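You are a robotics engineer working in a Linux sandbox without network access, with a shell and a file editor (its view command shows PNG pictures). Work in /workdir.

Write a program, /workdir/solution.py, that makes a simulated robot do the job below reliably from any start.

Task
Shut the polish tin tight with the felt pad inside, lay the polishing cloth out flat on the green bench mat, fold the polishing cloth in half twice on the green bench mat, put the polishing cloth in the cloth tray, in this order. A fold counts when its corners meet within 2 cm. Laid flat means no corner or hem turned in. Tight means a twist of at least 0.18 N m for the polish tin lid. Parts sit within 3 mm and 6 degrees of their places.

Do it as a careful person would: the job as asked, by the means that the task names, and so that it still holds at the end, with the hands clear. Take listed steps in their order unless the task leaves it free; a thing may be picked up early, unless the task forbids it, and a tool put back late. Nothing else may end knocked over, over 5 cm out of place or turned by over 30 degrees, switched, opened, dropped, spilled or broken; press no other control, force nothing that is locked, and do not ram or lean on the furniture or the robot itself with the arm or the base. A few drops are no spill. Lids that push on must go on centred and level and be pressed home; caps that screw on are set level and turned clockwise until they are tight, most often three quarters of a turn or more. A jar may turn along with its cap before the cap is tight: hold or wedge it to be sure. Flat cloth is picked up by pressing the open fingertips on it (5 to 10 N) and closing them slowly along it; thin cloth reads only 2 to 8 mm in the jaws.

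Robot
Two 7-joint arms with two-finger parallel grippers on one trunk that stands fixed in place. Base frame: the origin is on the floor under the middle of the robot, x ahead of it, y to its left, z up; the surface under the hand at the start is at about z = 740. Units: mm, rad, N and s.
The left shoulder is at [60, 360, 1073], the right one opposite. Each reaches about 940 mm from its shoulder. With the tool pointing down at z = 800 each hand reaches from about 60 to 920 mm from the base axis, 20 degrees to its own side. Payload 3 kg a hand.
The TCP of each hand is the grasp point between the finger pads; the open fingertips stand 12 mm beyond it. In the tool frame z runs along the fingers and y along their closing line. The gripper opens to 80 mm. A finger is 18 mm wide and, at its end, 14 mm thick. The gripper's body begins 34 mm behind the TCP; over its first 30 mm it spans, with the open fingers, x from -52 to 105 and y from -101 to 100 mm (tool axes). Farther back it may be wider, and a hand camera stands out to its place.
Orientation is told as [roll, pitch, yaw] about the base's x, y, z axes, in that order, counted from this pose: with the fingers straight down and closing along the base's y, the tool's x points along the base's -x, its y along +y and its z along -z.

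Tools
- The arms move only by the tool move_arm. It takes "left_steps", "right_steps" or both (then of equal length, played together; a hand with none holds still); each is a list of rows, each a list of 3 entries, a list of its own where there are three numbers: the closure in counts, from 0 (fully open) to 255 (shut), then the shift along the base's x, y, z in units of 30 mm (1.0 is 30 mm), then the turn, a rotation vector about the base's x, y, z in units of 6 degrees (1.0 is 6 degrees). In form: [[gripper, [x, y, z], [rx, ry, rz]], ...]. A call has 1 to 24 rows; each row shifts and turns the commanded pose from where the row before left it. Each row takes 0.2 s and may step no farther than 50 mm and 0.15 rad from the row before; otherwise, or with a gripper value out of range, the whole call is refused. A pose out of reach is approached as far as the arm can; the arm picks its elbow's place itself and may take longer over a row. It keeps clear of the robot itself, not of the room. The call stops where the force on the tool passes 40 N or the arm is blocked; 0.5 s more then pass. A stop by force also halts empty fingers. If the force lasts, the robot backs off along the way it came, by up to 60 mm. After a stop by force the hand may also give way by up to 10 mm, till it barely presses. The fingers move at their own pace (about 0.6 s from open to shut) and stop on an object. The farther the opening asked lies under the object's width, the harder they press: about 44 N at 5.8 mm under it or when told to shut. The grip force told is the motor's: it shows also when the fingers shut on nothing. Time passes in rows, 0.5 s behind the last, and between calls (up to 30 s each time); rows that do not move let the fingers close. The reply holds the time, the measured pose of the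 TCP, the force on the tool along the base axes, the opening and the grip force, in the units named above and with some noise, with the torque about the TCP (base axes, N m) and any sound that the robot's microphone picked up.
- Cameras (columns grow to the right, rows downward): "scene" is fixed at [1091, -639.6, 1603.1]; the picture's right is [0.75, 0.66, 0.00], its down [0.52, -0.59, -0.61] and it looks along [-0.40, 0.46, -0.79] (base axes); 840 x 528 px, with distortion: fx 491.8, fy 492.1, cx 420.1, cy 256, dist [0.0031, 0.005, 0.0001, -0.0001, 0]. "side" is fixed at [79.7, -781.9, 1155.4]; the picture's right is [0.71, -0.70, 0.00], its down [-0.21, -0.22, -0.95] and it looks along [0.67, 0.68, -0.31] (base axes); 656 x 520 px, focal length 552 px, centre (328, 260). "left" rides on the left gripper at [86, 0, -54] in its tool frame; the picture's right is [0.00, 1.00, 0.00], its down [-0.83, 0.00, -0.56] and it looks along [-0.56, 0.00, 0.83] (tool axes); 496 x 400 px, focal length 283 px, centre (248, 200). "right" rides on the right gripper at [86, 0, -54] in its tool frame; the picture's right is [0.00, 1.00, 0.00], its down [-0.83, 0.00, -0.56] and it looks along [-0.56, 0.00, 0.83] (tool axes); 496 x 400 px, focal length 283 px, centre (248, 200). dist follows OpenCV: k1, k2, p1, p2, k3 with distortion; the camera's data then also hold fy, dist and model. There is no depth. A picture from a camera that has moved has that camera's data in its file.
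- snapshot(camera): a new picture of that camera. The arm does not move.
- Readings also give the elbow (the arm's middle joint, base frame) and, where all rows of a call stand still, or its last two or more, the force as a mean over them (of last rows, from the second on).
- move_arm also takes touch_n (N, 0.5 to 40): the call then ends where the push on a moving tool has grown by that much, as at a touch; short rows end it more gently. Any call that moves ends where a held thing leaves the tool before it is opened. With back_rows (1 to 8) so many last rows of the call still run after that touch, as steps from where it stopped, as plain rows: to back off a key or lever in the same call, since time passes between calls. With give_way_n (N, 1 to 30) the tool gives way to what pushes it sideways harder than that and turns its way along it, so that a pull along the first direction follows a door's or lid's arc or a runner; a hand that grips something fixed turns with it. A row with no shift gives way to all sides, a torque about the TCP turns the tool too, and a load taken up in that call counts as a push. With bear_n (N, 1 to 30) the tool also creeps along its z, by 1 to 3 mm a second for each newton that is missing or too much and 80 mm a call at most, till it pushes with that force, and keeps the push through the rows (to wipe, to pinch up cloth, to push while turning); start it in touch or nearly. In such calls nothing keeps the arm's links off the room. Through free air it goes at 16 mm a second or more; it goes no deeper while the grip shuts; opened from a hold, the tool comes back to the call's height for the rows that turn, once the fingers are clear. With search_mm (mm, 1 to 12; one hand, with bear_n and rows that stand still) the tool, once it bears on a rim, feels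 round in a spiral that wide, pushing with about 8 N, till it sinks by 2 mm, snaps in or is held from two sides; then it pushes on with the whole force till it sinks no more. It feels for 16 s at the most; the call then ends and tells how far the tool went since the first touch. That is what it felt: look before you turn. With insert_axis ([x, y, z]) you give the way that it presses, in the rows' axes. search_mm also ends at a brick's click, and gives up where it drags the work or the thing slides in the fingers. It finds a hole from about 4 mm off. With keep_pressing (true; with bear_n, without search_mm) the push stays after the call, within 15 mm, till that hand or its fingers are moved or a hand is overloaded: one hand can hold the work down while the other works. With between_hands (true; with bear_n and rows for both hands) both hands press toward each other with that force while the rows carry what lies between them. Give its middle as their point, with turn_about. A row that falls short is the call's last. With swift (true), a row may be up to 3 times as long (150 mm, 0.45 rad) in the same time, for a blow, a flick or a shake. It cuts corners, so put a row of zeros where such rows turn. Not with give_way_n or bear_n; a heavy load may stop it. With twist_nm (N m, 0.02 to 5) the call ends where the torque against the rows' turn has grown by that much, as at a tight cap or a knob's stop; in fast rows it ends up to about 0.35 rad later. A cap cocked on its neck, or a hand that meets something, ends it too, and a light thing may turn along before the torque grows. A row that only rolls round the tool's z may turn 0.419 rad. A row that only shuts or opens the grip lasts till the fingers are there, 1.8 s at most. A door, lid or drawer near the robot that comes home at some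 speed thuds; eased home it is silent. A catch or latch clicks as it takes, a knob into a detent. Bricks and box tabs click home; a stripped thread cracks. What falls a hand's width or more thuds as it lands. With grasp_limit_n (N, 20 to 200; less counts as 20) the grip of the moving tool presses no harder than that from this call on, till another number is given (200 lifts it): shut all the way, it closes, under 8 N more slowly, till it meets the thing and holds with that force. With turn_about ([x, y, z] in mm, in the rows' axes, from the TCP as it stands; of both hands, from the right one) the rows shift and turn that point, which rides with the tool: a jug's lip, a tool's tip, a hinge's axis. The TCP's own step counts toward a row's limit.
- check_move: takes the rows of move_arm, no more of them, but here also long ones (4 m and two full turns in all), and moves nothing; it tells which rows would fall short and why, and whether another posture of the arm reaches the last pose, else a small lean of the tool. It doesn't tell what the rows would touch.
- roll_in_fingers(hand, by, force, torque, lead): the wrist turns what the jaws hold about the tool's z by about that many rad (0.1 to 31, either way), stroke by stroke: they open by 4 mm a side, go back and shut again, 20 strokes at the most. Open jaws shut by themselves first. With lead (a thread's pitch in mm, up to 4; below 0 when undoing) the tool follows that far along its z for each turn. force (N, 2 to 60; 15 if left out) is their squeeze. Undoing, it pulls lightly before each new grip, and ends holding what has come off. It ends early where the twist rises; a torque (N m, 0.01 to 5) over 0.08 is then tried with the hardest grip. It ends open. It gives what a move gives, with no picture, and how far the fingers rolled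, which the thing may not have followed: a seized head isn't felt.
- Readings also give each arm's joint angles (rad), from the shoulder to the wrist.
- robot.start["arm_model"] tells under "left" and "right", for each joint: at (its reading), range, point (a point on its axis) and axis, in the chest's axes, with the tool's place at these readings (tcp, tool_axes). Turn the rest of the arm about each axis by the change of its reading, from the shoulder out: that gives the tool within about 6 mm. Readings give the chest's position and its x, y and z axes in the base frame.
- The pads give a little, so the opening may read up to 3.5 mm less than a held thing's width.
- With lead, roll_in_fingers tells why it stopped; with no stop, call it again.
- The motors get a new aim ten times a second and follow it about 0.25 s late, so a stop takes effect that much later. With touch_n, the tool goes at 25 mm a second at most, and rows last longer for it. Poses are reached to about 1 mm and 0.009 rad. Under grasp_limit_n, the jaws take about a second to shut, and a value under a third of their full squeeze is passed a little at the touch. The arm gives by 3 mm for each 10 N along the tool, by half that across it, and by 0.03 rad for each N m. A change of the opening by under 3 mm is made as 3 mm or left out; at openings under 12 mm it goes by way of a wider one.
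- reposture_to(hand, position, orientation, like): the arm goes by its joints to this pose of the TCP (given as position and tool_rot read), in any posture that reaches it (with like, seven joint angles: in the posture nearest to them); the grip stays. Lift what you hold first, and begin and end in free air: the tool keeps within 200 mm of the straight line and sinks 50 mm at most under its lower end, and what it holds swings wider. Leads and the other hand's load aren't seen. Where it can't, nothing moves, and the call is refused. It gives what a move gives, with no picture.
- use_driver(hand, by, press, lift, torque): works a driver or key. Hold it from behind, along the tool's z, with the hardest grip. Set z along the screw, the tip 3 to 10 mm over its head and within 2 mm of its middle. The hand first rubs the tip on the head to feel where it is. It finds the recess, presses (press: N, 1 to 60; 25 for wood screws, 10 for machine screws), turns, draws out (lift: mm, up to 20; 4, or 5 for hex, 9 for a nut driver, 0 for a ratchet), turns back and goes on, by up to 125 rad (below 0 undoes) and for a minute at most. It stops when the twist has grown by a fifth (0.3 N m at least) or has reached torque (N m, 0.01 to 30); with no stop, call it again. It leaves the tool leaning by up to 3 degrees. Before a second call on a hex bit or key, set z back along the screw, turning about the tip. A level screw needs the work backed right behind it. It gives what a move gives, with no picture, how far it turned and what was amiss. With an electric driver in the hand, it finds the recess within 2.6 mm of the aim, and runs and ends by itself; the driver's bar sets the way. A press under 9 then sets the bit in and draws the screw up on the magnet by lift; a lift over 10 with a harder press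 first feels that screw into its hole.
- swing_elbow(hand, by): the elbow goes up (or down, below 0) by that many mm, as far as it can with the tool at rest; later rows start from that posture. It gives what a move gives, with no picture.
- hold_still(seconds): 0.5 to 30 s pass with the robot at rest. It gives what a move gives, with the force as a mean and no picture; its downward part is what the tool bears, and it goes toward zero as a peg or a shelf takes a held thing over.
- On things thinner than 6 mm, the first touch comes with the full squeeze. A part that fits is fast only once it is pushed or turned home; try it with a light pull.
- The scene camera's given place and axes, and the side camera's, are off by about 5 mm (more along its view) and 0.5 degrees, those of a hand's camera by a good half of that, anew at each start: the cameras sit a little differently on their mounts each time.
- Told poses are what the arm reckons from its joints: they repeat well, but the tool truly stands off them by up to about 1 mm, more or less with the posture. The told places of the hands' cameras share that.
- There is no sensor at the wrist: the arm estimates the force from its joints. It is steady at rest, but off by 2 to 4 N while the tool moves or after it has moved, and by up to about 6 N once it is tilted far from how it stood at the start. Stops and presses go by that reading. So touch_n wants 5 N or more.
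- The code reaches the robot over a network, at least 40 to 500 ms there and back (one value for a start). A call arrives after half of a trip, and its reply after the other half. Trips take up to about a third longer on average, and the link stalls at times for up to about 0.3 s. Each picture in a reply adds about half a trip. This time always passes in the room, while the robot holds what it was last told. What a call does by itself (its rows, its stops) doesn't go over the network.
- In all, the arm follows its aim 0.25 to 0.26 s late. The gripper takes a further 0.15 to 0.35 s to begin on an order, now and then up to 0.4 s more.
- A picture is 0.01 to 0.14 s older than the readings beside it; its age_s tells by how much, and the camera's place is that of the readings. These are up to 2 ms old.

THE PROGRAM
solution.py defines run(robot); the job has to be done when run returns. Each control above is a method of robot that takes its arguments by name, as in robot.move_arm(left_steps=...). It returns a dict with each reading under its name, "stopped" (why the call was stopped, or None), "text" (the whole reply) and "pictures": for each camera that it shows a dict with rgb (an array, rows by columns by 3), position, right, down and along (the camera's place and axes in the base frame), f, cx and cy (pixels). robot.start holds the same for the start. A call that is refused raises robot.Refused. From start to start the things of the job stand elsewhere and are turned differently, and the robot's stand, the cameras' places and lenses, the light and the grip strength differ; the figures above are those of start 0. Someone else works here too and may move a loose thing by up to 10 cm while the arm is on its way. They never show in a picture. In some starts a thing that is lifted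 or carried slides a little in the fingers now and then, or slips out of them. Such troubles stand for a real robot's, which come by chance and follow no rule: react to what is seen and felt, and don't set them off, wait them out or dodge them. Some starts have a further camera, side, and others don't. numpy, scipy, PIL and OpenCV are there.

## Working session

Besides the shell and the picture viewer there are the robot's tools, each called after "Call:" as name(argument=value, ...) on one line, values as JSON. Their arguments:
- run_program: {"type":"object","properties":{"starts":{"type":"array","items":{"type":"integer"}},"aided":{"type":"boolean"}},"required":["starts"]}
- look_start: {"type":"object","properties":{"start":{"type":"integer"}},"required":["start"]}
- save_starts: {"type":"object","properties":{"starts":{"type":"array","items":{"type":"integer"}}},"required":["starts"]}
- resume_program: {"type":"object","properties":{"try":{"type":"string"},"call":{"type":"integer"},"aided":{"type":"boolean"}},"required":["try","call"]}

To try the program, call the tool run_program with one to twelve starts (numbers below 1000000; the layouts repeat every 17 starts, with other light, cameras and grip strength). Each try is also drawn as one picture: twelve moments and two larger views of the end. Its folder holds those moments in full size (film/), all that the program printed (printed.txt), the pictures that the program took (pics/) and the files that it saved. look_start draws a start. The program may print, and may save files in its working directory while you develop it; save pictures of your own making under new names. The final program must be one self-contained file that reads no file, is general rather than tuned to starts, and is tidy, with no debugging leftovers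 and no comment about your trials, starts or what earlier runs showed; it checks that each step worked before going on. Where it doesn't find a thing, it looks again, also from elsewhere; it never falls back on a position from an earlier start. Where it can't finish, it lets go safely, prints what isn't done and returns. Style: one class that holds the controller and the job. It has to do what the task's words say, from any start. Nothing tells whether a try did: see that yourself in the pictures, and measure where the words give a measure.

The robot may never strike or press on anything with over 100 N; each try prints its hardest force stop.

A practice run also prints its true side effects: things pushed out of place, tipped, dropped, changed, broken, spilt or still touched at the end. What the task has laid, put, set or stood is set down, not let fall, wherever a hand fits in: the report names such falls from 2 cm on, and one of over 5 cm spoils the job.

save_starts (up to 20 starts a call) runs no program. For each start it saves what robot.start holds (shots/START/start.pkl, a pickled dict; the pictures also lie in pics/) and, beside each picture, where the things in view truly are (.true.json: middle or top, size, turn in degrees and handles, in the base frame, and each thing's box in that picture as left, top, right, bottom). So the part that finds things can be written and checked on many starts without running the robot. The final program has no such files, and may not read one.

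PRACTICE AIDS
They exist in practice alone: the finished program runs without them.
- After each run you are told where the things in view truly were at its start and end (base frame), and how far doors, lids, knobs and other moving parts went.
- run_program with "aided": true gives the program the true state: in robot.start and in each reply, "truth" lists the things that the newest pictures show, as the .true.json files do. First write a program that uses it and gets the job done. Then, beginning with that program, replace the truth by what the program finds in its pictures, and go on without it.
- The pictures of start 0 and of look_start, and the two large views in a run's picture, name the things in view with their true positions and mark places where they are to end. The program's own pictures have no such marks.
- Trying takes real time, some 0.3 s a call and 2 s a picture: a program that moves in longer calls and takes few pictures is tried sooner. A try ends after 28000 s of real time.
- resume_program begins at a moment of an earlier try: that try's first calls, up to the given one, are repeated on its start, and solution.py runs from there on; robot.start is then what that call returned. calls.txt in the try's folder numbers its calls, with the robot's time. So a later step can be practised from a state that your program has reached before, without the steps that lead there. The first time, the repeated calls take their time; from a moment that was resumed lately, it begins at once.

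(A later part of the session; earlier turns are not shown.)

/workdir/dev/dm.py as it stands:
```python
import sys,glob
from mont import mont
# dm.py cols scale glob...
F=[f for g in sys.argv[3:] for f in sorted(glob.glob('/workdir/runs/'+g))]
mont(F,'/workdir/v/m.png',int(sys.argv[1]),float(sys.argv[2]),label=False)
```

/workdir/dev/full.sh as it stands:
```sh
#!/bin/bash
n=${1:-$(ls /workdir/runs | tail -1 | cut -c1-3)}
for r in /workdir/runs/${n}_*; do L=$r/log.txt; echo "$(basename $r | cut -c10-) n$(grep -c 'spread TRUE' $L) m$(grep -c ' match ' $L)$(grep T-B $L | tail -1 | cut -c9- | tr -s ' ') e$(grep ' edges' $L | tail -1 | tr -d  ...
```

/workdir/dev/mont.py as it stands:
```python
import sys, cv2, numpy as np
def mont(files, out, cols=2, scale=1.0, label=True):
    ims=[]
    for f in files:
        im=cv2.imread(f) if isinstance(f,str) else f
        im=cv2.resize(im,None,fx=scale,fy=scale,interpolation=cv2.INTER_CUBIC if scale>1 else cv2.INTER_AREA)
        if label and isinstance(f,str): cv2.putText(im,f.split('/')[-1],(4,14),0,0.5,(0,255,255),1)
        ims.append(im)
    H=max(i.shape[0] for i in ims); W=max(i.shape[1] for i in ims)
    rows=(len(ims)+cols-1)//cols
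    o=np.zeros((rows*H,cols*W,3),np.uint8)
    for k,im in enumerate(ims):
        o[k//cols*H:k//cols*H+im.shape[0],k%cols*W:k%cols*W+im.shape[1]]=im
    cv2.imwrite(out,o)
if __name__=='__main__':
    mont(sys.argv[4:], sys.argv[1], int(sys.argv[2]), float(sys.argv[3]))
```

Call:
run_program(starts=[82,83,84,85,86,87,88,89,90,91,92,93], aided=true)

```text
start 82: the program ran to its end; ended at 373 s after 220 calls; force stops 0; side effects: none; picture: runs/137_start82/film.png
truly, at the start (base frame, mm): polish tin middle [645.0, 238.0, 760.0], turned -65.0 degrees; felt pad middle [679.0, 353.0, 746.0], turned -54.0 degrees; polish tin lid middle [832.0, 255.0, 746.0], turned -79.0 degrees; polishing cloth middle [765.0, -29.0, 759.0], its own corners [[660.0, 30.0, 745.0], [696.0, -147.0, 745.0], [853.0, -96.0, 745.0], [822.0, 88.0, 745.0]], 33% lying open; green bench mat top [765.0, -50.0, 744.0], turned -90.0 degrees; cloth tray top [765.0, -415.0, 744.0], turned -90.0 degrees; cloth tray middle [765.0, -415.0, 755.0], turned -90.0 degrees
truly, at the end (base frame, mm): polish tin middle [661.0, 236.0, 760.0], turned -89.0 degrees; felt pad middle [661.0, 236.0, 773.0], turned -78.0 degrees; polish tin lid middle [661.0, 236.0, 776.0], turned -115.0 degrees; polishing cloth middle [767.0, -417.0, 749.0], its own corners [[670.0, -349.0, 747.0], [695.0, -329.0, 745.0], [700.0, -329.0, 747.0], [692.0, -328.0, 748.0]], 27% lying open; green bench mat top [765.0, -50.0, 744.0], turned -90.0 degrees; cloth tray top [765.0, -415.0, 744.0], turned -90.0 degrees; cloth tray middle [765.0, -415.0, 755.0], turned -90.0 degrees

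start 83: the program ran to its end; ended at 382 s after 209 calls; force stops 1, the hardest at 40 N; side effects: none; picture: runs/137_start83/film.png
truly, at the start (base frame, mm): polish tin middle [726.0, 248.0, 760.0], turned -79.0 degrees; felt pad middle [793.0, 366.0, 746.0], turned -71.0 degrees; polish tin lid middle [855.0, 244.0, 746.0], turned -110.0 degrees; polishing cloth middle [765.0, -29.0, 759.0], its own corners [[660.0, 30.0, 745.0], [696.0, -147.0, 745.0], [853.0, -96.0, 745.0], [822.0, 88.0, 745.0]], 33% lying open; green bench mat top [765.0, -50.0, 744.0], turned -90.0 degrees; cloth tray top [765.0, -415.0, 744.0], turned -90.0 degrees; cloth tray middle [765.0, -415.0, 755.0], turned -90.0 degrees
truly, at the end (base frame, mm): polish tin middle [743.0, 244.0, 760.0], turned -99.0 degrees; felt pad middle [744.0, 243.0, 773.0], turned -92.0 degrees; polish tin lid middle [743.0, 244.0, 776.0], turned -137.0 degrees; polishing cloth middle [764.0, -410.0, 749.0], its own corners [[678.0, -331.0, 750.0], [684.0, -325.0, 745.0], [695.0, -325.0, 746.0], [690.0, -323.0, 748.0]], 27% lying open; green bench mat top [765.0, -50.0, 744.0], turned -90.0 degrees; cloth tray top [765.0, -415.0, 744.0], turned -90.0 degrees; cloth tray middle [765.0, -415.0, 755.0], turned -90.0 degrees

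start 84: the program ran to its end; ended at 413 s after 215 calls; force stops 1, the hardest at 40 N; side effects: none; picture: runs/137_start84/film.png
truly, at the start (base frame, mm): polish tin middle [696.0, 284.0, 760.0], turned -88.0 degrees; felt pad middle [760.0, 358.0, 746.0], turned -83.0 degrees; polish tin lid middle [804.0, 241.0, 746.0], turned -113.0 degrees; polishing cloth middle [765.0, -29.0, 759.0], its own corners [[660.0, 30.0, 745.0], [696.0, -147.0, 745.0], [853.0, -96.0, 745.0], [822.0, 88.0, 745.0]], 33% lying open; green bench mat top [765.0, -50.0, 744.0], turned -90.0 degrees; cloth tray top [765.0, -415.0, 744.0], turned -90.0 degrees
truly, at the end (base frame, mm): polish tin middle [713.0, 283.0, 760.0], turned -102.0 degrees; felt pad middle [716.0, 283.0, 773.0], turned -97.0 degrees; polish tin lid middle [713.0, 283.0, 776.0], turned -132.0 degrees; polishing cloth middle [763.0, -409.0, 749.0], its own corners [[675.0, -330.0, 750.0], [687.0, -322.0, 745.0], [697.0, -323.0, 747.0], [694.0, -319.0, 748.0]], 28% lying open; green bench mat top [765.0, -50.0, 744.0], turned -90.0 degrees; cloth tray top [765.0, -415.0, 744.0], turned -90.0 degrees; cloth tray middle [765.0, -415.0, 755.0], turned -90.0 degrees

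start 85: the program ran to its end; ended at 449 s after 217 calls; force stops 1, the hardest at 40 N; side effects: none; picture: runs/137_start85/film.png
truly, at the start (base frame, mm): polish tin middle [674.0, 251.0, 760.0], turned -78.0 degrees; felt pad middle [795.0, 379.0, 746.0], turned -65.0 degrees; polish tin lid middle [816.0, 240.0, 746.0], turned -101.0 degrees; polishing cloth middle [765.0, -29.0, 759.0], its own corners [[660.0, 30.0, 745.0], [696.0, -147.0, 745.0], [853.0, -96.0, 745.0], [822.0, 88.0, 745.0]], 33% lying open; green bench mat top [765.0, -50.0, 744.0], turned -90.0 degrees; cloth tray top [765.0, -415.0, 744.0], turned -90.0 degrees
truly, at the end (base frame, mm): polish tin middle [691.0, 248.0, 760.0], turned -107.0 degrees; felt pad middle [692.0, 247.0, 773.0], turned -96.0 degrees; polish tin lid middle [691.0, 248.0, 776.0], turned -137.0 degrees; polishing cloth middle [771.0, -414.0, 749.0], its own corners [[688.0, -325.0, 749.0], [688.0, -332.0, 746.0], [708.0, -327.0, 746.0], [704.0, -324.0, 748.0]], 26% lying open; green bench mat top [765.0, -50.0, 744.0], turned -90.0 degrees; cloth tray top [765.0, -415.0, 744.0], turned -90.0 degrees; cloth tray middle [765.0, -415.0, 755.0], turned -90.0 degrees

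start 86: the program ran to its end; ended at 371 s after 206 calls; force stops 1, the hardest at 40 N; side effects: none; picture: runs/137_start86/film.png
truly, at the start (base frame, mm): polish tin middle [687.0, 235.0, 760.0], turned -112.0 degrees; felt pad middle [807.0, 321.0, 746.0], turned -122.0 degrees; polish tin lid middle [805.0, 237.0, 746.0], turned -76.0 degrees; polishing cloth middle [765.0, -29.0, 759.0], its own corners [[660.0, 30.0, 745.0], [696.0, -147.0, 745.0], [853.0, -96.0, 745.0], [822.0, 88.0, 745.0]], 33% lying open; green bench mat top [765.0, -50.0, 744.0], turned -90.0 degrees; cloth tray top [765.0, -415.0, 744.0], turned -90.0 degrees; cloth tray middle [765.0, -415.0, 755.0], turned -90.0 degrees
truly, at the end (base frame, mm): polish tin middle [704.0, 233.0, 760.0], turned -134.0 degrees; felt pad middle [706.0, 232.0, 773.0], turned -145.0 degrees; polish tin lid middle [704.0, 233.0, 776.0], turned -105.0 degrees; polishing cloth middle [766.0, -412.0, 749.0], its own corners [[682.0, -330.0, 750.0], [691.0, -324.0, 745.0], [703.0, -323.0, 747.0], [697.0, -322.0, 748.0]], 27% lying open; green bench mat top [765.0, -50.0, 744.0], turned -90.0 degrees; cloth tray top [765.0, -415.0, 744.0], turned -90.0 degrees; cloth tray middle [765.0, -415.0, 755.0], turned -90.0 degrees

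start 87: the program ran to its end; ended at 423 s after 239 calls; force stops 0; side effects: none; picture: runs/137_start87/film.png
truly, at the start (base frame, mm): polish tin middle [633.0, 241.0, 760.0], turned -107.0 degrees; felt pad middle [719.0, 248.0, 746.0], turned -114.0 degrees; polish tin lid middle [827.0, 230.0, 746.0], turned -102.0 degrees; polishing cloth middle [765.0, -29.0, 759.0], its own corners [[660.0, 30.0, 745.0], [696.0, -147.0, 745.0], [853.0, -96.0, 745.0], [822.0, 88.0, 745.0]], 33% lying open; green bench mat top [765.0, -50.0, 744.0], turned -90.0 degrees; cloth tray top [765.0, -415.0, 744.0], turned -90.0 degrees; cloth tray middle [765.0, -415.0, 755.0], turned -90.0 degrees
truly, at the end (base frame, mm): polish tin middle [646.0, 236.0, 760.0], turned -128.0 degrees; felt pad middle [646.0, 235.0, 773.0], turned -135.0 degrees; polish tin lid middle [646.0, 236.0, 776.0], turned -131.0 degrees; polishing cloth middle [770.0, -407.0, 749.0], its own corners [[702.0, -318.0, 751.0], [690.0, -325.0, 746.0], [700.0, -313.0, 746.0], [705.0, -314.0, 748.0]], 28% lying open; green bench mat top [765.0, -50.0, 744.0], turned -90.0 degrees; cloth tray top [765.0, -415.0, 744.0], turned -90.0 degrees; cloth tray middle [765.0, -415.0, 755.0], turned -90.0 degrees

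start 88: the program ran to its end; ended at 469 s after 225 calls; force stops 1, the hardest at 40 N; side effects: none; picture: runs/137_start88/film.png
truly, at the start (base frame, mm): polish tin middle [674.0, 214.0, 760.0], turned -89.0 degrees; felt pad middle [747.0, 285.0, 746.0], turned -83.0 degrees; polish tin lid middle [827.0, 219.0, 746.0], turned -91.0 degrees; polishing cloth middle [765.0, -29.0, 759.0], its own corners [[660.0, 30.0, 745.0], [696.0, -147.0, 745.0], [853.0, -96.0, 745.0], [822.0, 88.0, 745.0]], 33% lying open; green bench mat top [765.0, -50.0, 744.0], turned -90.0 degrees; cloth tray top [765.0, -415.0, 744.0], turned -90.0 degrees
truly, at the end (base frame, mm): polish tin middle [688.0, 208.0, 760.0], turned -114.0 degrees; felt pad middle [689.0, 206.0, 773.0], turned -107.0 degrees; polish tin lid middle [688.0, 208.0, 776.0], turned -123.0 degrees; polishing cloth middle [769.0, -410.0, 750.0], its own corners [[693.0, -331.0, 750.0], [695.0, -320.0, 745.0], [706.0, -321.0, 747.0], [701.0, -317.0, 748.0]], 25% lying open; green bench mat top [765.0, -50.0, 744.0], turned -90.0 degrees; cloth tray top [765.0, -415.0, 744.0], turned -90.0 degrees; cloth tray middle [765.0, -415.0, 755.0], turned -90.0 degrees

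start 89: the program ran to its end; ended at 467 s after 227 calls; force stops 0; side effects: none; picture: runs/137_start89/film.png
truly, at the start (base frame, mm): polish tin middle [658.0, 248.0, 760.0], turned -102.0 degrees; felt pad middle [732.0, 352.0, 746.0], turned -63.0 degrees; polish tin lid middle [756.0, 230.0, 746.0], turned -118.0 degrees; polishing cloth middle [765.0, -29.0, 759.0], its own corners [[660.0, 30.0, 745.0], [696.0, -147.0, 745.0], [853.0, -96.0, 745.0], [822.0, 88.0, 745.0]], 33% lying open; green bench mat top [765.0, -50.0, 744.0], turned -90.0 degrees; cloth tray top [765.0, -415.0, 744.0], turned -90.0 degrees
truly, at the end (base frame, mm): polish tin middle [671.0, 244.0, 760.0], turned -143.0 degrees; felt pad middle [673.0, 243.0, 773.0], turned -104.0 degrees; polish tin lid middle [671.0, 244.0, 776.0], turned -167.0 degrees; polishing cloth middle [774.0, -420.0, 749.0], its own corners [[702.0, -322.0, 750.0], [707.0, -332.0, 746.0], [717.0, -330.0, 746.0], [711.0, -324.0, 748.0]], 26% lying open; green bench mat top [765.0, -50.0, 744.0], turned -90.0 degrees; cloth tray top [765.0, -415.0, 744.0], turned -90.0 degrees; cloth tray middle [765.0, -415.0, 755.0], turned -90.0 degrees

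start 90: the program ran to its end; ended at 528 s after 306 calls; force stops 0; side effects: none; picture: runs/137_start90/film.png
truly, at the start (base frame, mm): polish tin middle [634.0, 258.0, 760.0], turned -80.0 degrees; felt pad middle [857.0, 350.0, 746.0], turned -60.0 degrees; polish tin lid middle [848.0, 232.0, 746.0], turned -92.0 degrees; polishing cloth middle [765.0, -29.0, 759.0], its own corners [[660.0, 30.0, 745.0], [696.0, -147.0, 745.0], [853.0, -96.0, 745.0], [822.0, 88.0, 745.0]], 33% lying open; green bench mat top [765.0, -50.0, 744.0], turned -90.0 degrees; cloth tray top [765.0, -415.0, 744.0], turned -90.0 degrees; cloth tray middle [765.0, -415.0, 755.0], turned -90.0 degrees
truly, at the end (base frame, mm): polish tin middle [655.0, 251.0, 760.0], turned -142.0 degrees; felt pad middle [656.0, 249.0, 773.0], turned -121.0 degrees; polish tin lid middle [655.0, 251.0, 776.0], turned -163.0 degrees; polishing cloth middle [766.0, -410.0, 749.0], its own corners [[689.0, -320.0, 750.0], [690.0, -321.0, 746.0], [705.0, -321.0, 747.0], [699.0, -318.0, 748.0]], 26% lying open; green bench mat top [765.0, -50.0, 744.0], turned -90.0 degrees; cloth tray top [765.0, -415.0, 744.0], turned -90.0 degrees; cloth tray middle [765.0, -415.0, 755.0], turned -90.0 degrees

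start 91: the program ran to its end; ended at 432 s after 237 calls; force stops 1, the hardest at 40 N; side effects: none; picture: runs/137_start91/film.png
truly, at the start (base frame, mm): polish tin middle [665.0, 236.0, 760.0], turned -109.0 degrees; felt pad middle [769.0, 316.0, 746.0], turned -82.0 degrees; polish tin lid middle [804.0, 225.0, 746.0], turned -89.0 degrees; polishing cloth middle [765.0, -29.0, 759.0], its own corners [[660.0, 30.0, 745.0], [696.0, -147.0, 745.0], [853.0, -96.0, 745.0], [822.0, 88.0, 745.0]], 33% lying open; green bench mat top [765.0, -50.0, 744.0], turned -90.0 degrees; cloth tray top [765.0, -415.0, 744.0], turned -90.0 degrees; cloth tray middle [765.0, -415.0, 755.0], turned -90.0 degrees
truly, at the end (base frame, mm): polish tin middle [677.0, 230.0, 760.0], turned -119.0 degrees; felt pad middle [677.0, 228.0, 773.0], turned -92.0 degrees; polish tin lid middle [677.0, 230.0, 776.0], turned -106.0 degrees; polishing cloth middle [761.0, -408.0, 749.0], its own corners [[679.0, -329.0, 750.0], [689.0, -313.0, 746.0], [703.0, -314.0, 747.0], [701.0, -312.0, 748.0]], 27% lying open; green bench mat top [765.0, -50.0, 744.0], turned -90.0 degrees; cloth tray top [765.0, -415.0, 744.0], turned -90.0 degrees; cloth tray middle [765.0, -415.0, 755.0], turned -90.0 degrees

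start 92: the program ran to its end; ended at 402 s after 241 calls; force stops 0; side effects: none; picture: runs/137_start92/film.png
truly, at the start (base frame, mm): polish tin middle [677.0, 254.0, 760.0], turned -60.0 degrees; felt pad middle [742.0, 377.0, 746.0], turned -62.0 degrees; polish tin lid middle [825.0, 229.0, 746.0], turned -93.0 degrees; polishing cloth middle [765.0, -29.0, 759.0], its own corners [[660.0, 30.0, 745.0], [696.0, -147.0, 745.0], [853.0, -96.0, 745.0], [822.0, 88.0, 745.0]], 33% lying open; green bench mat top [765.0, -50.0, 744.0], turned -90.0 degrees; cloth tray top [765.0, -415.0, 744.0], turned -90.0 degrees; cloth tray middle [765.0, -415.0, 755.0], turned -90.0 degrees
truly, at the end (base frame, mm): polish tin middle [692.0, 250.0, 760.0], turned -80.0 degrees; felt pad middle [694.0, 248.0, 773.0], turned -83.0 degrees; polish tin lid middle [692.0, 250.0, 776.0], turned -121.0 degrees; polishing cloth middle [771.0, -415.0, 749.0], its own corners [[691.0, -328.0, 750.0], [699.0, -324.0, 745.0], [707.0, -325.0, 747.0], [706.0, -321.0, 748.0]], 27% lying open; green bench mat top [765.0, -50.0, 744.0], turned -90.0 degrees; cloth tray top [765.0, -415.0, 744.0], turned -90.0 degrees; cloth tray middle [765.0, -415.0, 755.0], turned -90.0 degrees

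start 93: the program ran to its end; ended at 378 s after 213 calls; force stops 1, the hardest at 40 N; side effects: none; picture: runs/137_start93/film.png
truly, at the start (base frame, mm): polish tin middle [643.0, 227.0, 760.0], turned -96.0 degrees; felt pad middle [763.0, 354.0, 746.0], turned -60.0 degrees; polish tin lid middle [762.0, 237.0, 746.0], turned -73.0 degrees; polishing cloth middle [765.0, -29.0, 759.0], its own corners [[660.0, 30.0, 745.0], [696.0, -147.0, 745.0], [853.0, -97.0, 745.0], [822.0, 87.0, 745.0]], 33% lying open; green bench mat top [765.0, -50.0, 744.0], turned -90.0 degrees; cloth tray top [765.0, -415.0, 744.0], turned -90.0 degrees; cloth tray middle [765.0, -415.0, 755.0], turned -90.0 degrees
truly, at the end (base frame, mm): polish tin middle [649.0, 277.0, 760.0], turned -158.0 degrees; felt pad middle [648.0, 276.0, 773.0], turned -125.0 degrees; polish tin lid middle [649.0, 277.0, 776.0], turned -145.0 degrees; polishing cloth middle [769.0, -409.0, 749.0], its own corners [[696.0, -323.0, 751.0], [691.0, -321.0, 746.0], [707.0, -321.0, 747.0], [704.0, -315.0, 748.0]], 27% lying open; green bench mat top [765.0, -50.0, 744.0], turned -90.0 degrees; cloth tray top [765.0, -415.0, 744.0], turned -90.0 degrees; cloth tray middle [765.0, -415.0, 755.0], turned -90.0 degrees
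```

```bash
cd /workdir; dev/full.sh; cd dev; python dm.py 6 1.0 '137_*/d*fold2.png' '137_*/d*tray.png'
```

```text
82 n8 m2 [-4.7 1.6] [-6.6 1. ] e12,14 st0 w 4.4 7.5  [15.8 17.1 19. 17.2] A(-10,1) B(4,-2) C(7,-0) D(-1,1) max 17.9|A(-17,-18) B(5,6) C(10,6) D(2,6) max 36.1| r11.2  0slip 
83 n8 m2 [-3.8 1.9] [-6.6 1. ] e14,17 st1 w 4.4 7.4  [17.5 15.7 16. 18.4] A(-6,2) B(-1,-5) C(7,0) D(0,2) max 13.0|A(-8,-6) B(-3,1) C(8,2) D(3,3) max 18.5| r11.8  0slip 
84 n9 m2 [-3.8 1.9] [-5. 2.6] e12,16 st0 w 4.6 7.0  [15.6 15.8 18.1 17. ] A(-11,2) B(-0,-2) C(10,-3) D(0,3) max 21.6|A(-12,-8) B(-1,1) C(9,2) D(5,5) max 23.3| r4.0  0slip 
85 n12 m2 [-3.8 1.9] [-7.6 0.7] e12,16 st0 w 6.3 10.2  [17.8 15.2 17. 18.4] A(-13,2) B(-2,-7) C(14,0) D(1,5) max 27.5|A(-9,1) B(-8,-6) C(11,2) D(7,4) max 20.6| r6.6  0slip 
86 n10 m2 [-7. -1.2] [-1.9 -0.6] e12,16 st1 w 4.9 2.2  [17. 18. 17.7 18.4] A(-8,1) B(-0,-2) C(9,2) D(-1,-0) max 17.3|A(-10,-7) B(-2,0) C(9,3) D(3,3) max 22.3| r3.6  0slip 
87 n13 m2 [-6.3 0. ] [-5.1 -0.6] e13,16 st0 w 4.3 7.2  [14.9 16.6 17.3 18.4] A(-2,2) B(-5,-8) C(4,4) D(3,2) max 14.9|A(3,-0) B(-8,-9) C(0,5) D(5,4) max 18.7| r10.6  0slip 
88 n11 m2 [-4.7 1.6] [-6. 2.3] e14,16 st0 w 4.6 7.6  [17. 14.6 18. 17.7] A(-10,1) B(1,-1) C(9,-2) D(-1,2) max 19.0|A(-4,-9) B(-4,2) C(7,2) D(1,6) max 16.7| r4.2  0slip 
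89 n14 m2 [-3.8 -1.2] [-4.1 -0.3] e13,16 st0 w 3.8 9.8  [16.4 19.9 18.1 19.1] A(-7,2) B(-2,-5) C(9,-1) D(-1,4) max 16.3|A(-8,4) B(-2,-5) C(8,-2) D(1,3) max 17.5| r14.2  0slip 
90 n15 m2 [-4.4 3.8] [-4.1 2.9] e13,16 st0 w 4.2 8.2  [16.1 16.8 19.1 18.4] A(-9,3) B(-1,-4) C(11,0) D(-1,2) max 19.9|A(-7,-1) B(-6,-2) C(9,0) D(3,2) max 16.3| r4.6  0slip 
91 n16 m2 [-6.3 0. ] [-3.5 1. ] e13,16 st0 w 4.4 7.0  [15.6 17.5 19. 18.4] A(-9,2) B(-6,-5) C(8,0) D(6,3) max 16.8|A(-12,-14) B(-5,3) C(9,4) D(7,6) max 28.5| r10.7  0slip 
92 n14 m2 [-7. -1.2] [-4.8 -1.5] e11,14 st0 w 4.1 7.0  [16.6 16.6 15.1 20.6] A(-8,3) B(1,-4) C(5,-2) D(3,3) max 14.5|A(-9,-5) B(-2,0) C(6,0) D(5,4) max 16.7| r6.3  0slip 
93 n11 m2 [-7.9 1.6] [-6.7 -2.2] e12,15 st0 w 3.1 1.8  [15. 19.3 17.3 17. ] A(-3,4) B(-5,-8) C(8,-2) D(1,6) max 15.6|A(-3,-3) B(-8,-2) C(8,0) D(4,6) max 16.0| r3.1  0slip 
```

View /workdir/v/m.png

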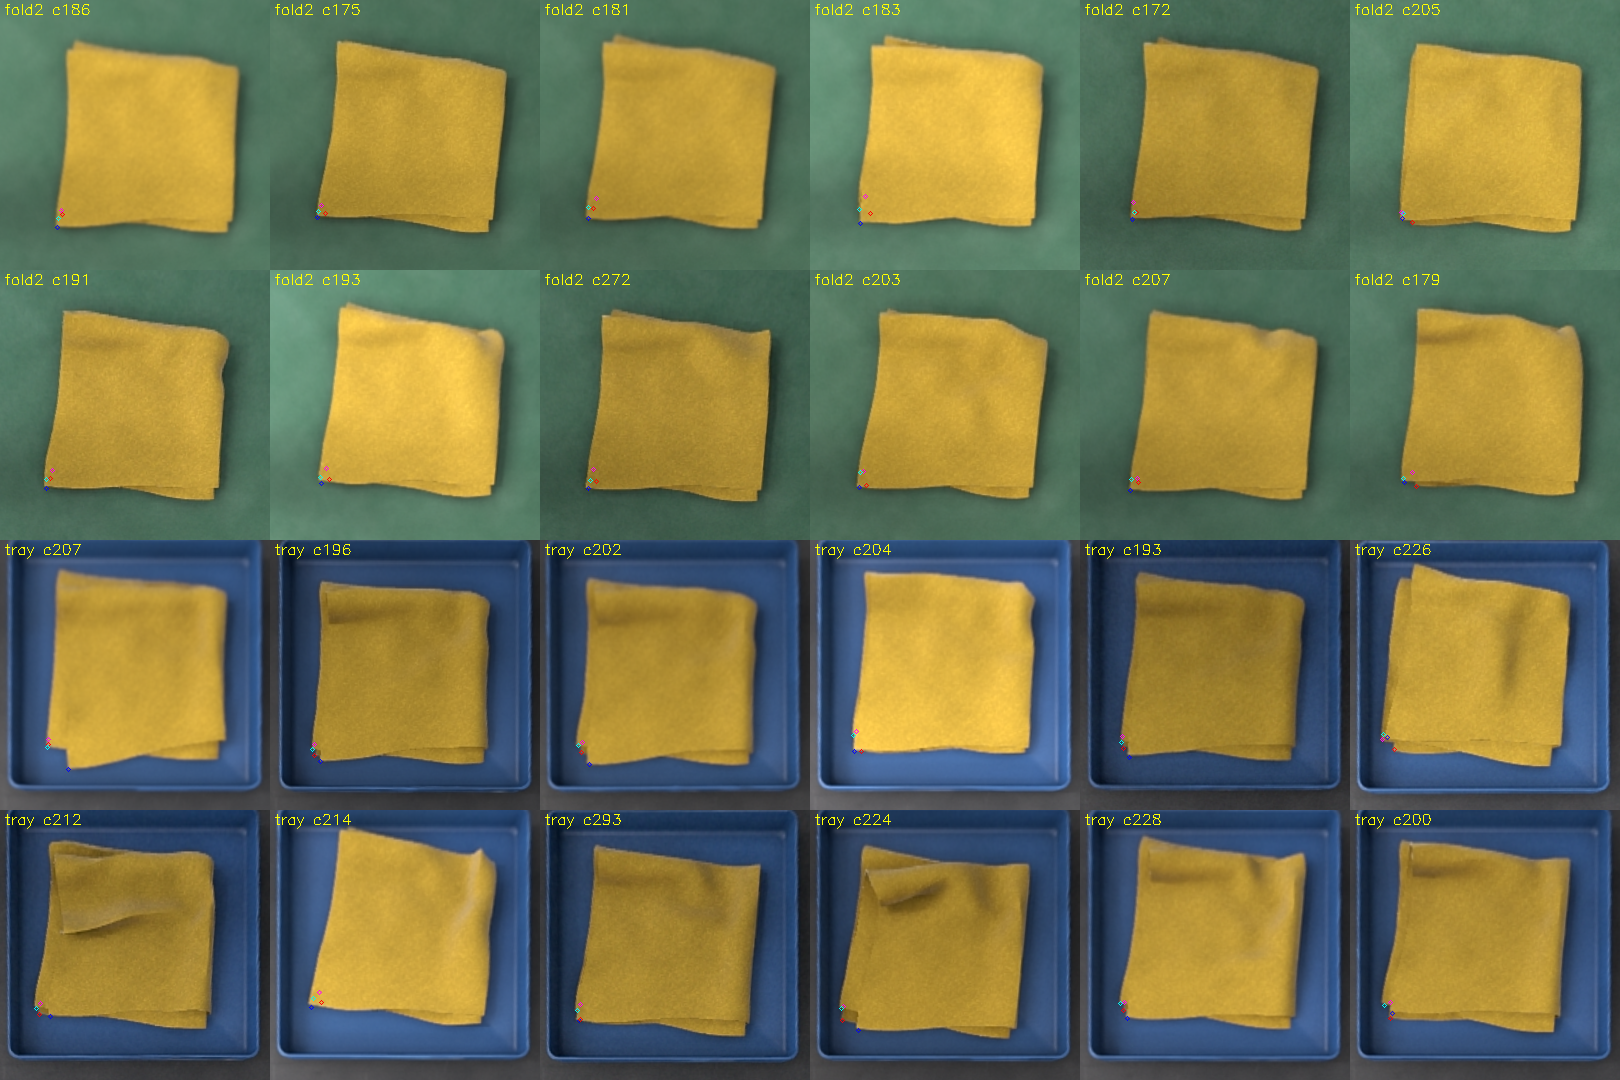

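```bash
cd /workdir/src; wc -l *.py; cat a_head.py b_motion.py c_camera.py
```

```text
   96 a_head.py
   73 b_motion.py
   89 c_camera.py
  217 d_tin.py
  155 e_spread.py
  118 f_fold.py
  106 g_fold2.py
   59 h_tray.py
   48 i_job.py
  961 total
"""Shut the polish tin over its pad, then spread, fold twice and put away the polishing cloth.

Lengths are in mm and angles in degrees, in the base frame, unless a name says otherwise.
"""
import collections
import itertools

import cv2
import numpy as np
from scipy.ndimage import gaussian_filter1d, map_coordinates, maximum_filter, minimum_filter1d
from scipy.optimize import least_squares
from scipy.spatial.transform import Rotation

STEPS = ("shut the polish tin over the felt pad", "lay the cloth out flat", "fold the cloth twice",
         "put the cloth in the tray")
HANDS = ("left", "right")
SHOULDER = {"left": np.array([60.0, 360.0, 1073.0]), "right": np.array([60.0, -360.0, 1073.0])}
TOOL_DOWN = np.diag([-1.0, 1.0, -1.0])
CAMERA_PLACE = np.array([86.0, 0.0, -54.0])
CAMERA_AXES = np.array([[0.0, 1.0, 0.0], [-0.8264, 0.0, -0.563], [-0.563, 0.0, 0.8264]])
OPEN = 80.0
FINGERTIP = 12.0
FINGER_HALF_WIDTH = 9.0
DRAG_REACH = 866.0
STILL = [0.0, 0.0, 0.0]

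Disc = collections.namedtuple("Disc", "name radius top warm clear")
PAD = Disc("felt pad", 20.8, 752.0, False, 0.8)
LID = Disc("lid", 28.9, 752.0, False, 0.65)
TIN = Disc("tin", 23.5, 780.0, True, 0.82)
PAD_IN_TIN = Disc("felt pad", 20.8, 779.0, False, 0.75)
LID_ON_TIN = Disc("lidded tin", 28.5, 783.0, False, 0.65)
HOVER_Z = 822.0
NECK_Z = 788.6
TABLE_Z = 740.0
MAT_Z = 744.0
TRAY_RIM_Z = 770.0
CLOTH_Z = 745.5
CLOTH_SIDE = 339.0
DIAGONALS = np.array([[-1.0, 1.0], [-1.0, -1.0], [1.0, -1.0], [1.0, 1.0]])
SHEAR = 2.0
TENSION = 1.0
SKEW = 18.0
SPINE_HEADING = 262.0
LAY_PATH = ((220.0, 935.0), (210.0, 915.0), (160.0, 888.0), (105.0, 848.0), (60.0, 808.0), (30.0, 778.0), (18.0, 768.0))
INSET=12.0;LEAD=(0.5,0.5);WR=49.;FORCE=14.;LFORCE=10.;OFF=dict(left=1.5,right=0.);W1=58.;SLIDE=24.;SLIDE1=35.
Z1=805.;Z2=820.;Z3=815.;RW=44.;RX=55;RA=0;RO=0;WAY=-60;GOAL=(-5,-12);WIPE=dict(left=7.,right=9.)


class Unfinished(Exception):
    """A step of the job could not be done."""


def heading(angle):
    """The level unit vector at that angle from the base's x."""
    return np.array([np.cos(np.radians(angle)), np.sin(np.radians(angle))])


def bearing(vector):
    return np.degrees(np.arctan2(vector[1], vector[0]))


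def unit(vector):
    return vector / max(np.linalg.norm(vector), 1e-9)


def at(xy, z):
    return np.array([xy[0], xy[1], z], float)


def tool_axes(yaw=0.0, lean=0.0, toward=None):
    """Fingers down and turned by yaw, then leant toward a heading (by default away from the camera)."""
    way = heading(yaw if toward is None else toward)
    tilt = Rotation.from_rotvec(np.radians(lean) * np.array([way[1], -way[0], 0.0]))
    return (tilt * Rotation.from_euler("z", yaw, degrees=True)).as_matrix() @ TOOL_DOWN


def closure(opening):
    return float(np.clip(255.0 * (1.0 - opening / OPEN), 0.0, 255.0))


class PolishJob:
    """The controller and the job."""

    def __init__(self, robot):
        self.robot = robot
        self.reading = robot.start
        self.opening = {hand: min(self.width(hand), OPEN) for hand in HANDS}
        self.mount = {hand: np.zeros(6) for hand in HANDS}
        self.white = {hand: np.ones(3) for hand in HANDS}
        self.mat = None
        self.tin = None
        self.view = None
        self.neighbours = []
        self.steps_done = 0

    # ------------------------------------------------------------------ arms

    def position(self, hand):
        return np.array(self.reading[hand + "_position"], float)

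    def axes(self, hand):
        return Rotation.from_euler("xyz", self.reading[hand + "_tool_rot"]).as_matrix() @ TOOL_DOWN

    def yaw(self, hand):
        """The hand's turn about the vertical, counted within the wrist's range."""
        low = -235.0 if hand == "left" else -125.0
        return (bearing(-self.axes(hand)[:, 0]) - low) % 360.0 + low

    def width(self, hand):
        return self.reading[hand + "_grip_width"]

    def load(self, hand):
        """The upward force on a hand, as a mean where the last move ended at rest."""
        return self.reading.get(hand + "_mean force", self.reading[hand + "_force"])[2]

    def play(self, rows, **options):
        """Play rows of (opening, shift, rotation vector in rad) for each hand; tell whether all were played."""
        for first in range(0, len(next(iter(rows.values()))), 24):
            steps = {}
            for hand, own in rows.items():
                own = own[first:first + 24]
                self.opening[hand] = own[-1][0]
                steps[hand + "_steps"] = [
                    [closure(opening), (np.array(shift) / 30.0).tolist(), (np.degrees(turn) / 6.0).tolist()]
                    for opening, shift, turn in own]
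            self.reading = self.robot.move_arm(**steps, **options)
            if self.reading["stopped"] or "out of reach" in self.reading["text"]:
                return False
        return True

    def move(self, paths, step=48.0, settle=0, **options):
        """Go straight through each hand's list of (position, axes, opening); None keeps a value."""
        now = {hand: (self.position(hand), self.axes(hand), self.opening[hand]) for hand in paths}
        rows = {hand: [] for hand in paths}
        for goals in zip(*paths.values()):
            legs = {}
            for hand, goal in zip(paths, goals):
                goal = tuple(old if new is None else new for old, new in zip(now[hand], goal))
                turn = Rotation.from_matrix(goal[1] @ now[hand][1].T).as_rotvec()
                legs[hand] = (goal[2], goal[0] - now[hand][0], turn)
                now[hand] = goal
            count = max(int(max(np.linalg.norm(shift) / step, np.linalg.norm(turn) / 0.14)) + 1
                        for _, shift, turn in legs.values())
            for hand, (opening, shift, turn) in legs.items():
                rows[hand] += [(opening, shift / count, turn / count)] * count
        for hand in rows:
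            rows[hand] += [(now[hand][2], STILL, STILL)] * settle
        return self.play(rows, **options)

    def rise(self, hands, height, **options):
        return self.move({hand: [(self.position(hand) + [0, 0, height], None, None)] for hand in hands}, **options)

    @staticmethod
    def within_reach(hand, position, axes):
        """Whether the wrist, 207 mm behind the TCP and 88 mm off its axis, lies within the arm's length."""
        wrist = position - 207.0 * axes[:, 2] - SHOULDER[hand]
        along = wrist @ axes[:, 2]
        return np.hypot(along, np.linalg.norm(wrist - along * axes[:, 2]) - 88.0) <= 702.0

    def lean_to_reach(self, hand, position, yaw=None, most=45):
        """The least lean away from the shoulder that reaches a place, and the tool's axes with it."""
        outward = bearing(position - SHOULDER[hand])
        for lean in range(most + 1):
            axes = tool_axes(outward if yaw is None else yaw, lean, outward)
            if self.within_reach(hand, position, axes):
                break
        return lean, axes

    # --------------------------------------------------------------- cameras

    def calibrate(self, hand, picture):
        """Find a hand camera's mount error and colour cast from the fingers' dark pads and grey metal."""
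        share = np.linspace(0.15, 0.85, 12)[:, None]
        half = self.width(hand) / 2
        edges = []
        for side in (-1, 1):
            outer, inner = side * (half + 8.6), side * (half + 7.3)
            for start, end in (([9, outer, 11.5], [9, outer, -7]), ([9, inner, -7], [-9, inner, -7])):
                edges.append(np.array(start) * (1 - share) + np.array(end) * share)
        points = np.vstack(edges) - CAMERA_PLACE
        sides = np.sign(points[:, 1])
        centre = np.array([picture["cx"], picture["cy"]]) - 0.5

        def pixels(shift, turn=STILL):
            seen = (points - shift) @ Rotation.from_rotvec(turn).as_matrix() @ CAMERA_AXES.T
            return centre + picture["f"] * seen[..., :2] / seen[..., 2:]

        def slope(image, spots):
            return map_coordinates(cv2.Sobel(image, cv2.CV_32F, 1, 0), [spots[..., 1], spots[..., 0]], order=1)

        grey = cv2.GaussianBlur(picture["rgb"].astype(np.float32).mean(2), (0, 0), 0.8)
        shifts = np.array(list(itertools.product(np.arange(-12.0, 12.1, 0.8), repeat=3)))
        contrast = slope(cv2.GaussianBlur(np.log(grey + 10), (0, 0), 1.5), pixels(shifts[:, None])) * sides
        shift = shifts[np.sqrt(contrast.clip(0)).mean(1).argmax()]
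        found = pixels(shift)
        across = np.arange(-4.0, 4.1, 0.25)
        profile = slope(grey, found[:, None] + np.outer(across, [1, 0])) * sides[:, None]
        weight = (profile - 0.5 * profile.max(1, keepdims=True)).clip(1e-9)
        found[:, 0] += weight @ across / weight.sum(1)

        def misfit(error):
            model = pixels(error[:3], error[3:]).reshape(4, -1, 2)
            normals = np.array([unit(edge[-1] - edge[0])[::-1] * [1, -1] for edge in model])
            distances = ((found.reshape(model.shape) - model) * normals[:, None]).sum(2)
            return np.r_[distances.ravel(), error[:3] / 3.0, error[3:] / 0.005]

        fit = least_squares(misfit, np.r_[shift, STILL], loss="soft_l1", x_scale=[1, 1, 1, 0.01, 0.01, 0.01])
        if np.median(np.abs(fit.fun[:-6])) > 0.5:
            return False
        columns, rows = np.round(found + np.outer(sides, [6, 0])).astype(int).T
        metal = picture["rgb"][rows, columns].mean(0)
        self.mount[hand], self.white[hand] = fit.x, metal / metal.mean()
        return True

    def look(self, hand):
        """A new picture of a hand's camera, with the camera's place and axes corrected."""
        picture = self.robot.snapshot(camera=hand)["pictures"][hand]
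        tool = np.array([picture["right"], picture["down"], picture["along"]]).T @ CAMERA_AXES
        error = self.mount[hand]
        return {"rgb": (picture["rgb"] / self.white[hand]).astype(np.float32),
                "place": np.array(picture["position"]) + tool @ error[:3],
                "axes": CAMERA_AXES @ Rotation.from_rotvec(error[3:]).as_matrix().T @ tool.T,
                "centre": np.array([picture["cx"], picture["cy"]]) - 0.5,
                "focal": picture["f"]}

    @staticmethod
    def colours(view, spots, z):
        """The colours seen at a 2-d array of level spots at a height; NaN where the picture doesn't reach."""
        seen = (np.dstack([spots, np.full(spots.shape[:2], z)]) - view["place"]) @ view["axes"].T
        pixels = (view["centre"] + view["focal"] * seen[..., :2] / seen[..., 2:].clip(1.0)).astype(np.float32)
        return cv2.remap(view["rgb"], pixels[..., 0], pixels[..., 1], cv2.INTER_LINEAR,
                         borderValue=(np.nan,) * 3)

    def plan_view(self, view, low, high, z):
        """The picture as seen from above at 1 mm a pixel: columns are x and rows are y, from the low corner on."""
        spots = np.dstack(np.meshgrid(np.arange(low[0], high[0]), np.arange(low[1], high[1])))
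        return self.colours(view, spots, z)

    @staticmethod
    def painted(rgb, colour):
        red, green, blue = np.moveaxis(np.nan_to_num(rgb), -1, 0)
        if colour == "yellow":
            return (red > 1.02 * green) & (blue < 0.85 * green)
        if colour == "green":
            return (green > 1.15 * red + 2) & (green > 1.05 * blue)
        return (blue > 1.6 * red + 8) & (blue > 1.15 * green)

    @staticmethod
    def outline(mask, low):
        """The outline of the largest patch of a plan view's mask, or None."""
        mask = cv2.medianBlur(mask.astype(np.uint8), 3)
        contours = cv2.findContours(mask, cv2.RETR_EXTERNAL, cv2.CHAIN_APPROX_NONE)[0]
        largest = max(contours, key=cv2.contourArea, default=None)
        if largest is None or cv2.contourArea(largest) < 2500:
            return None
        return (largest[:, 0] + low).astype(np.float32)
```

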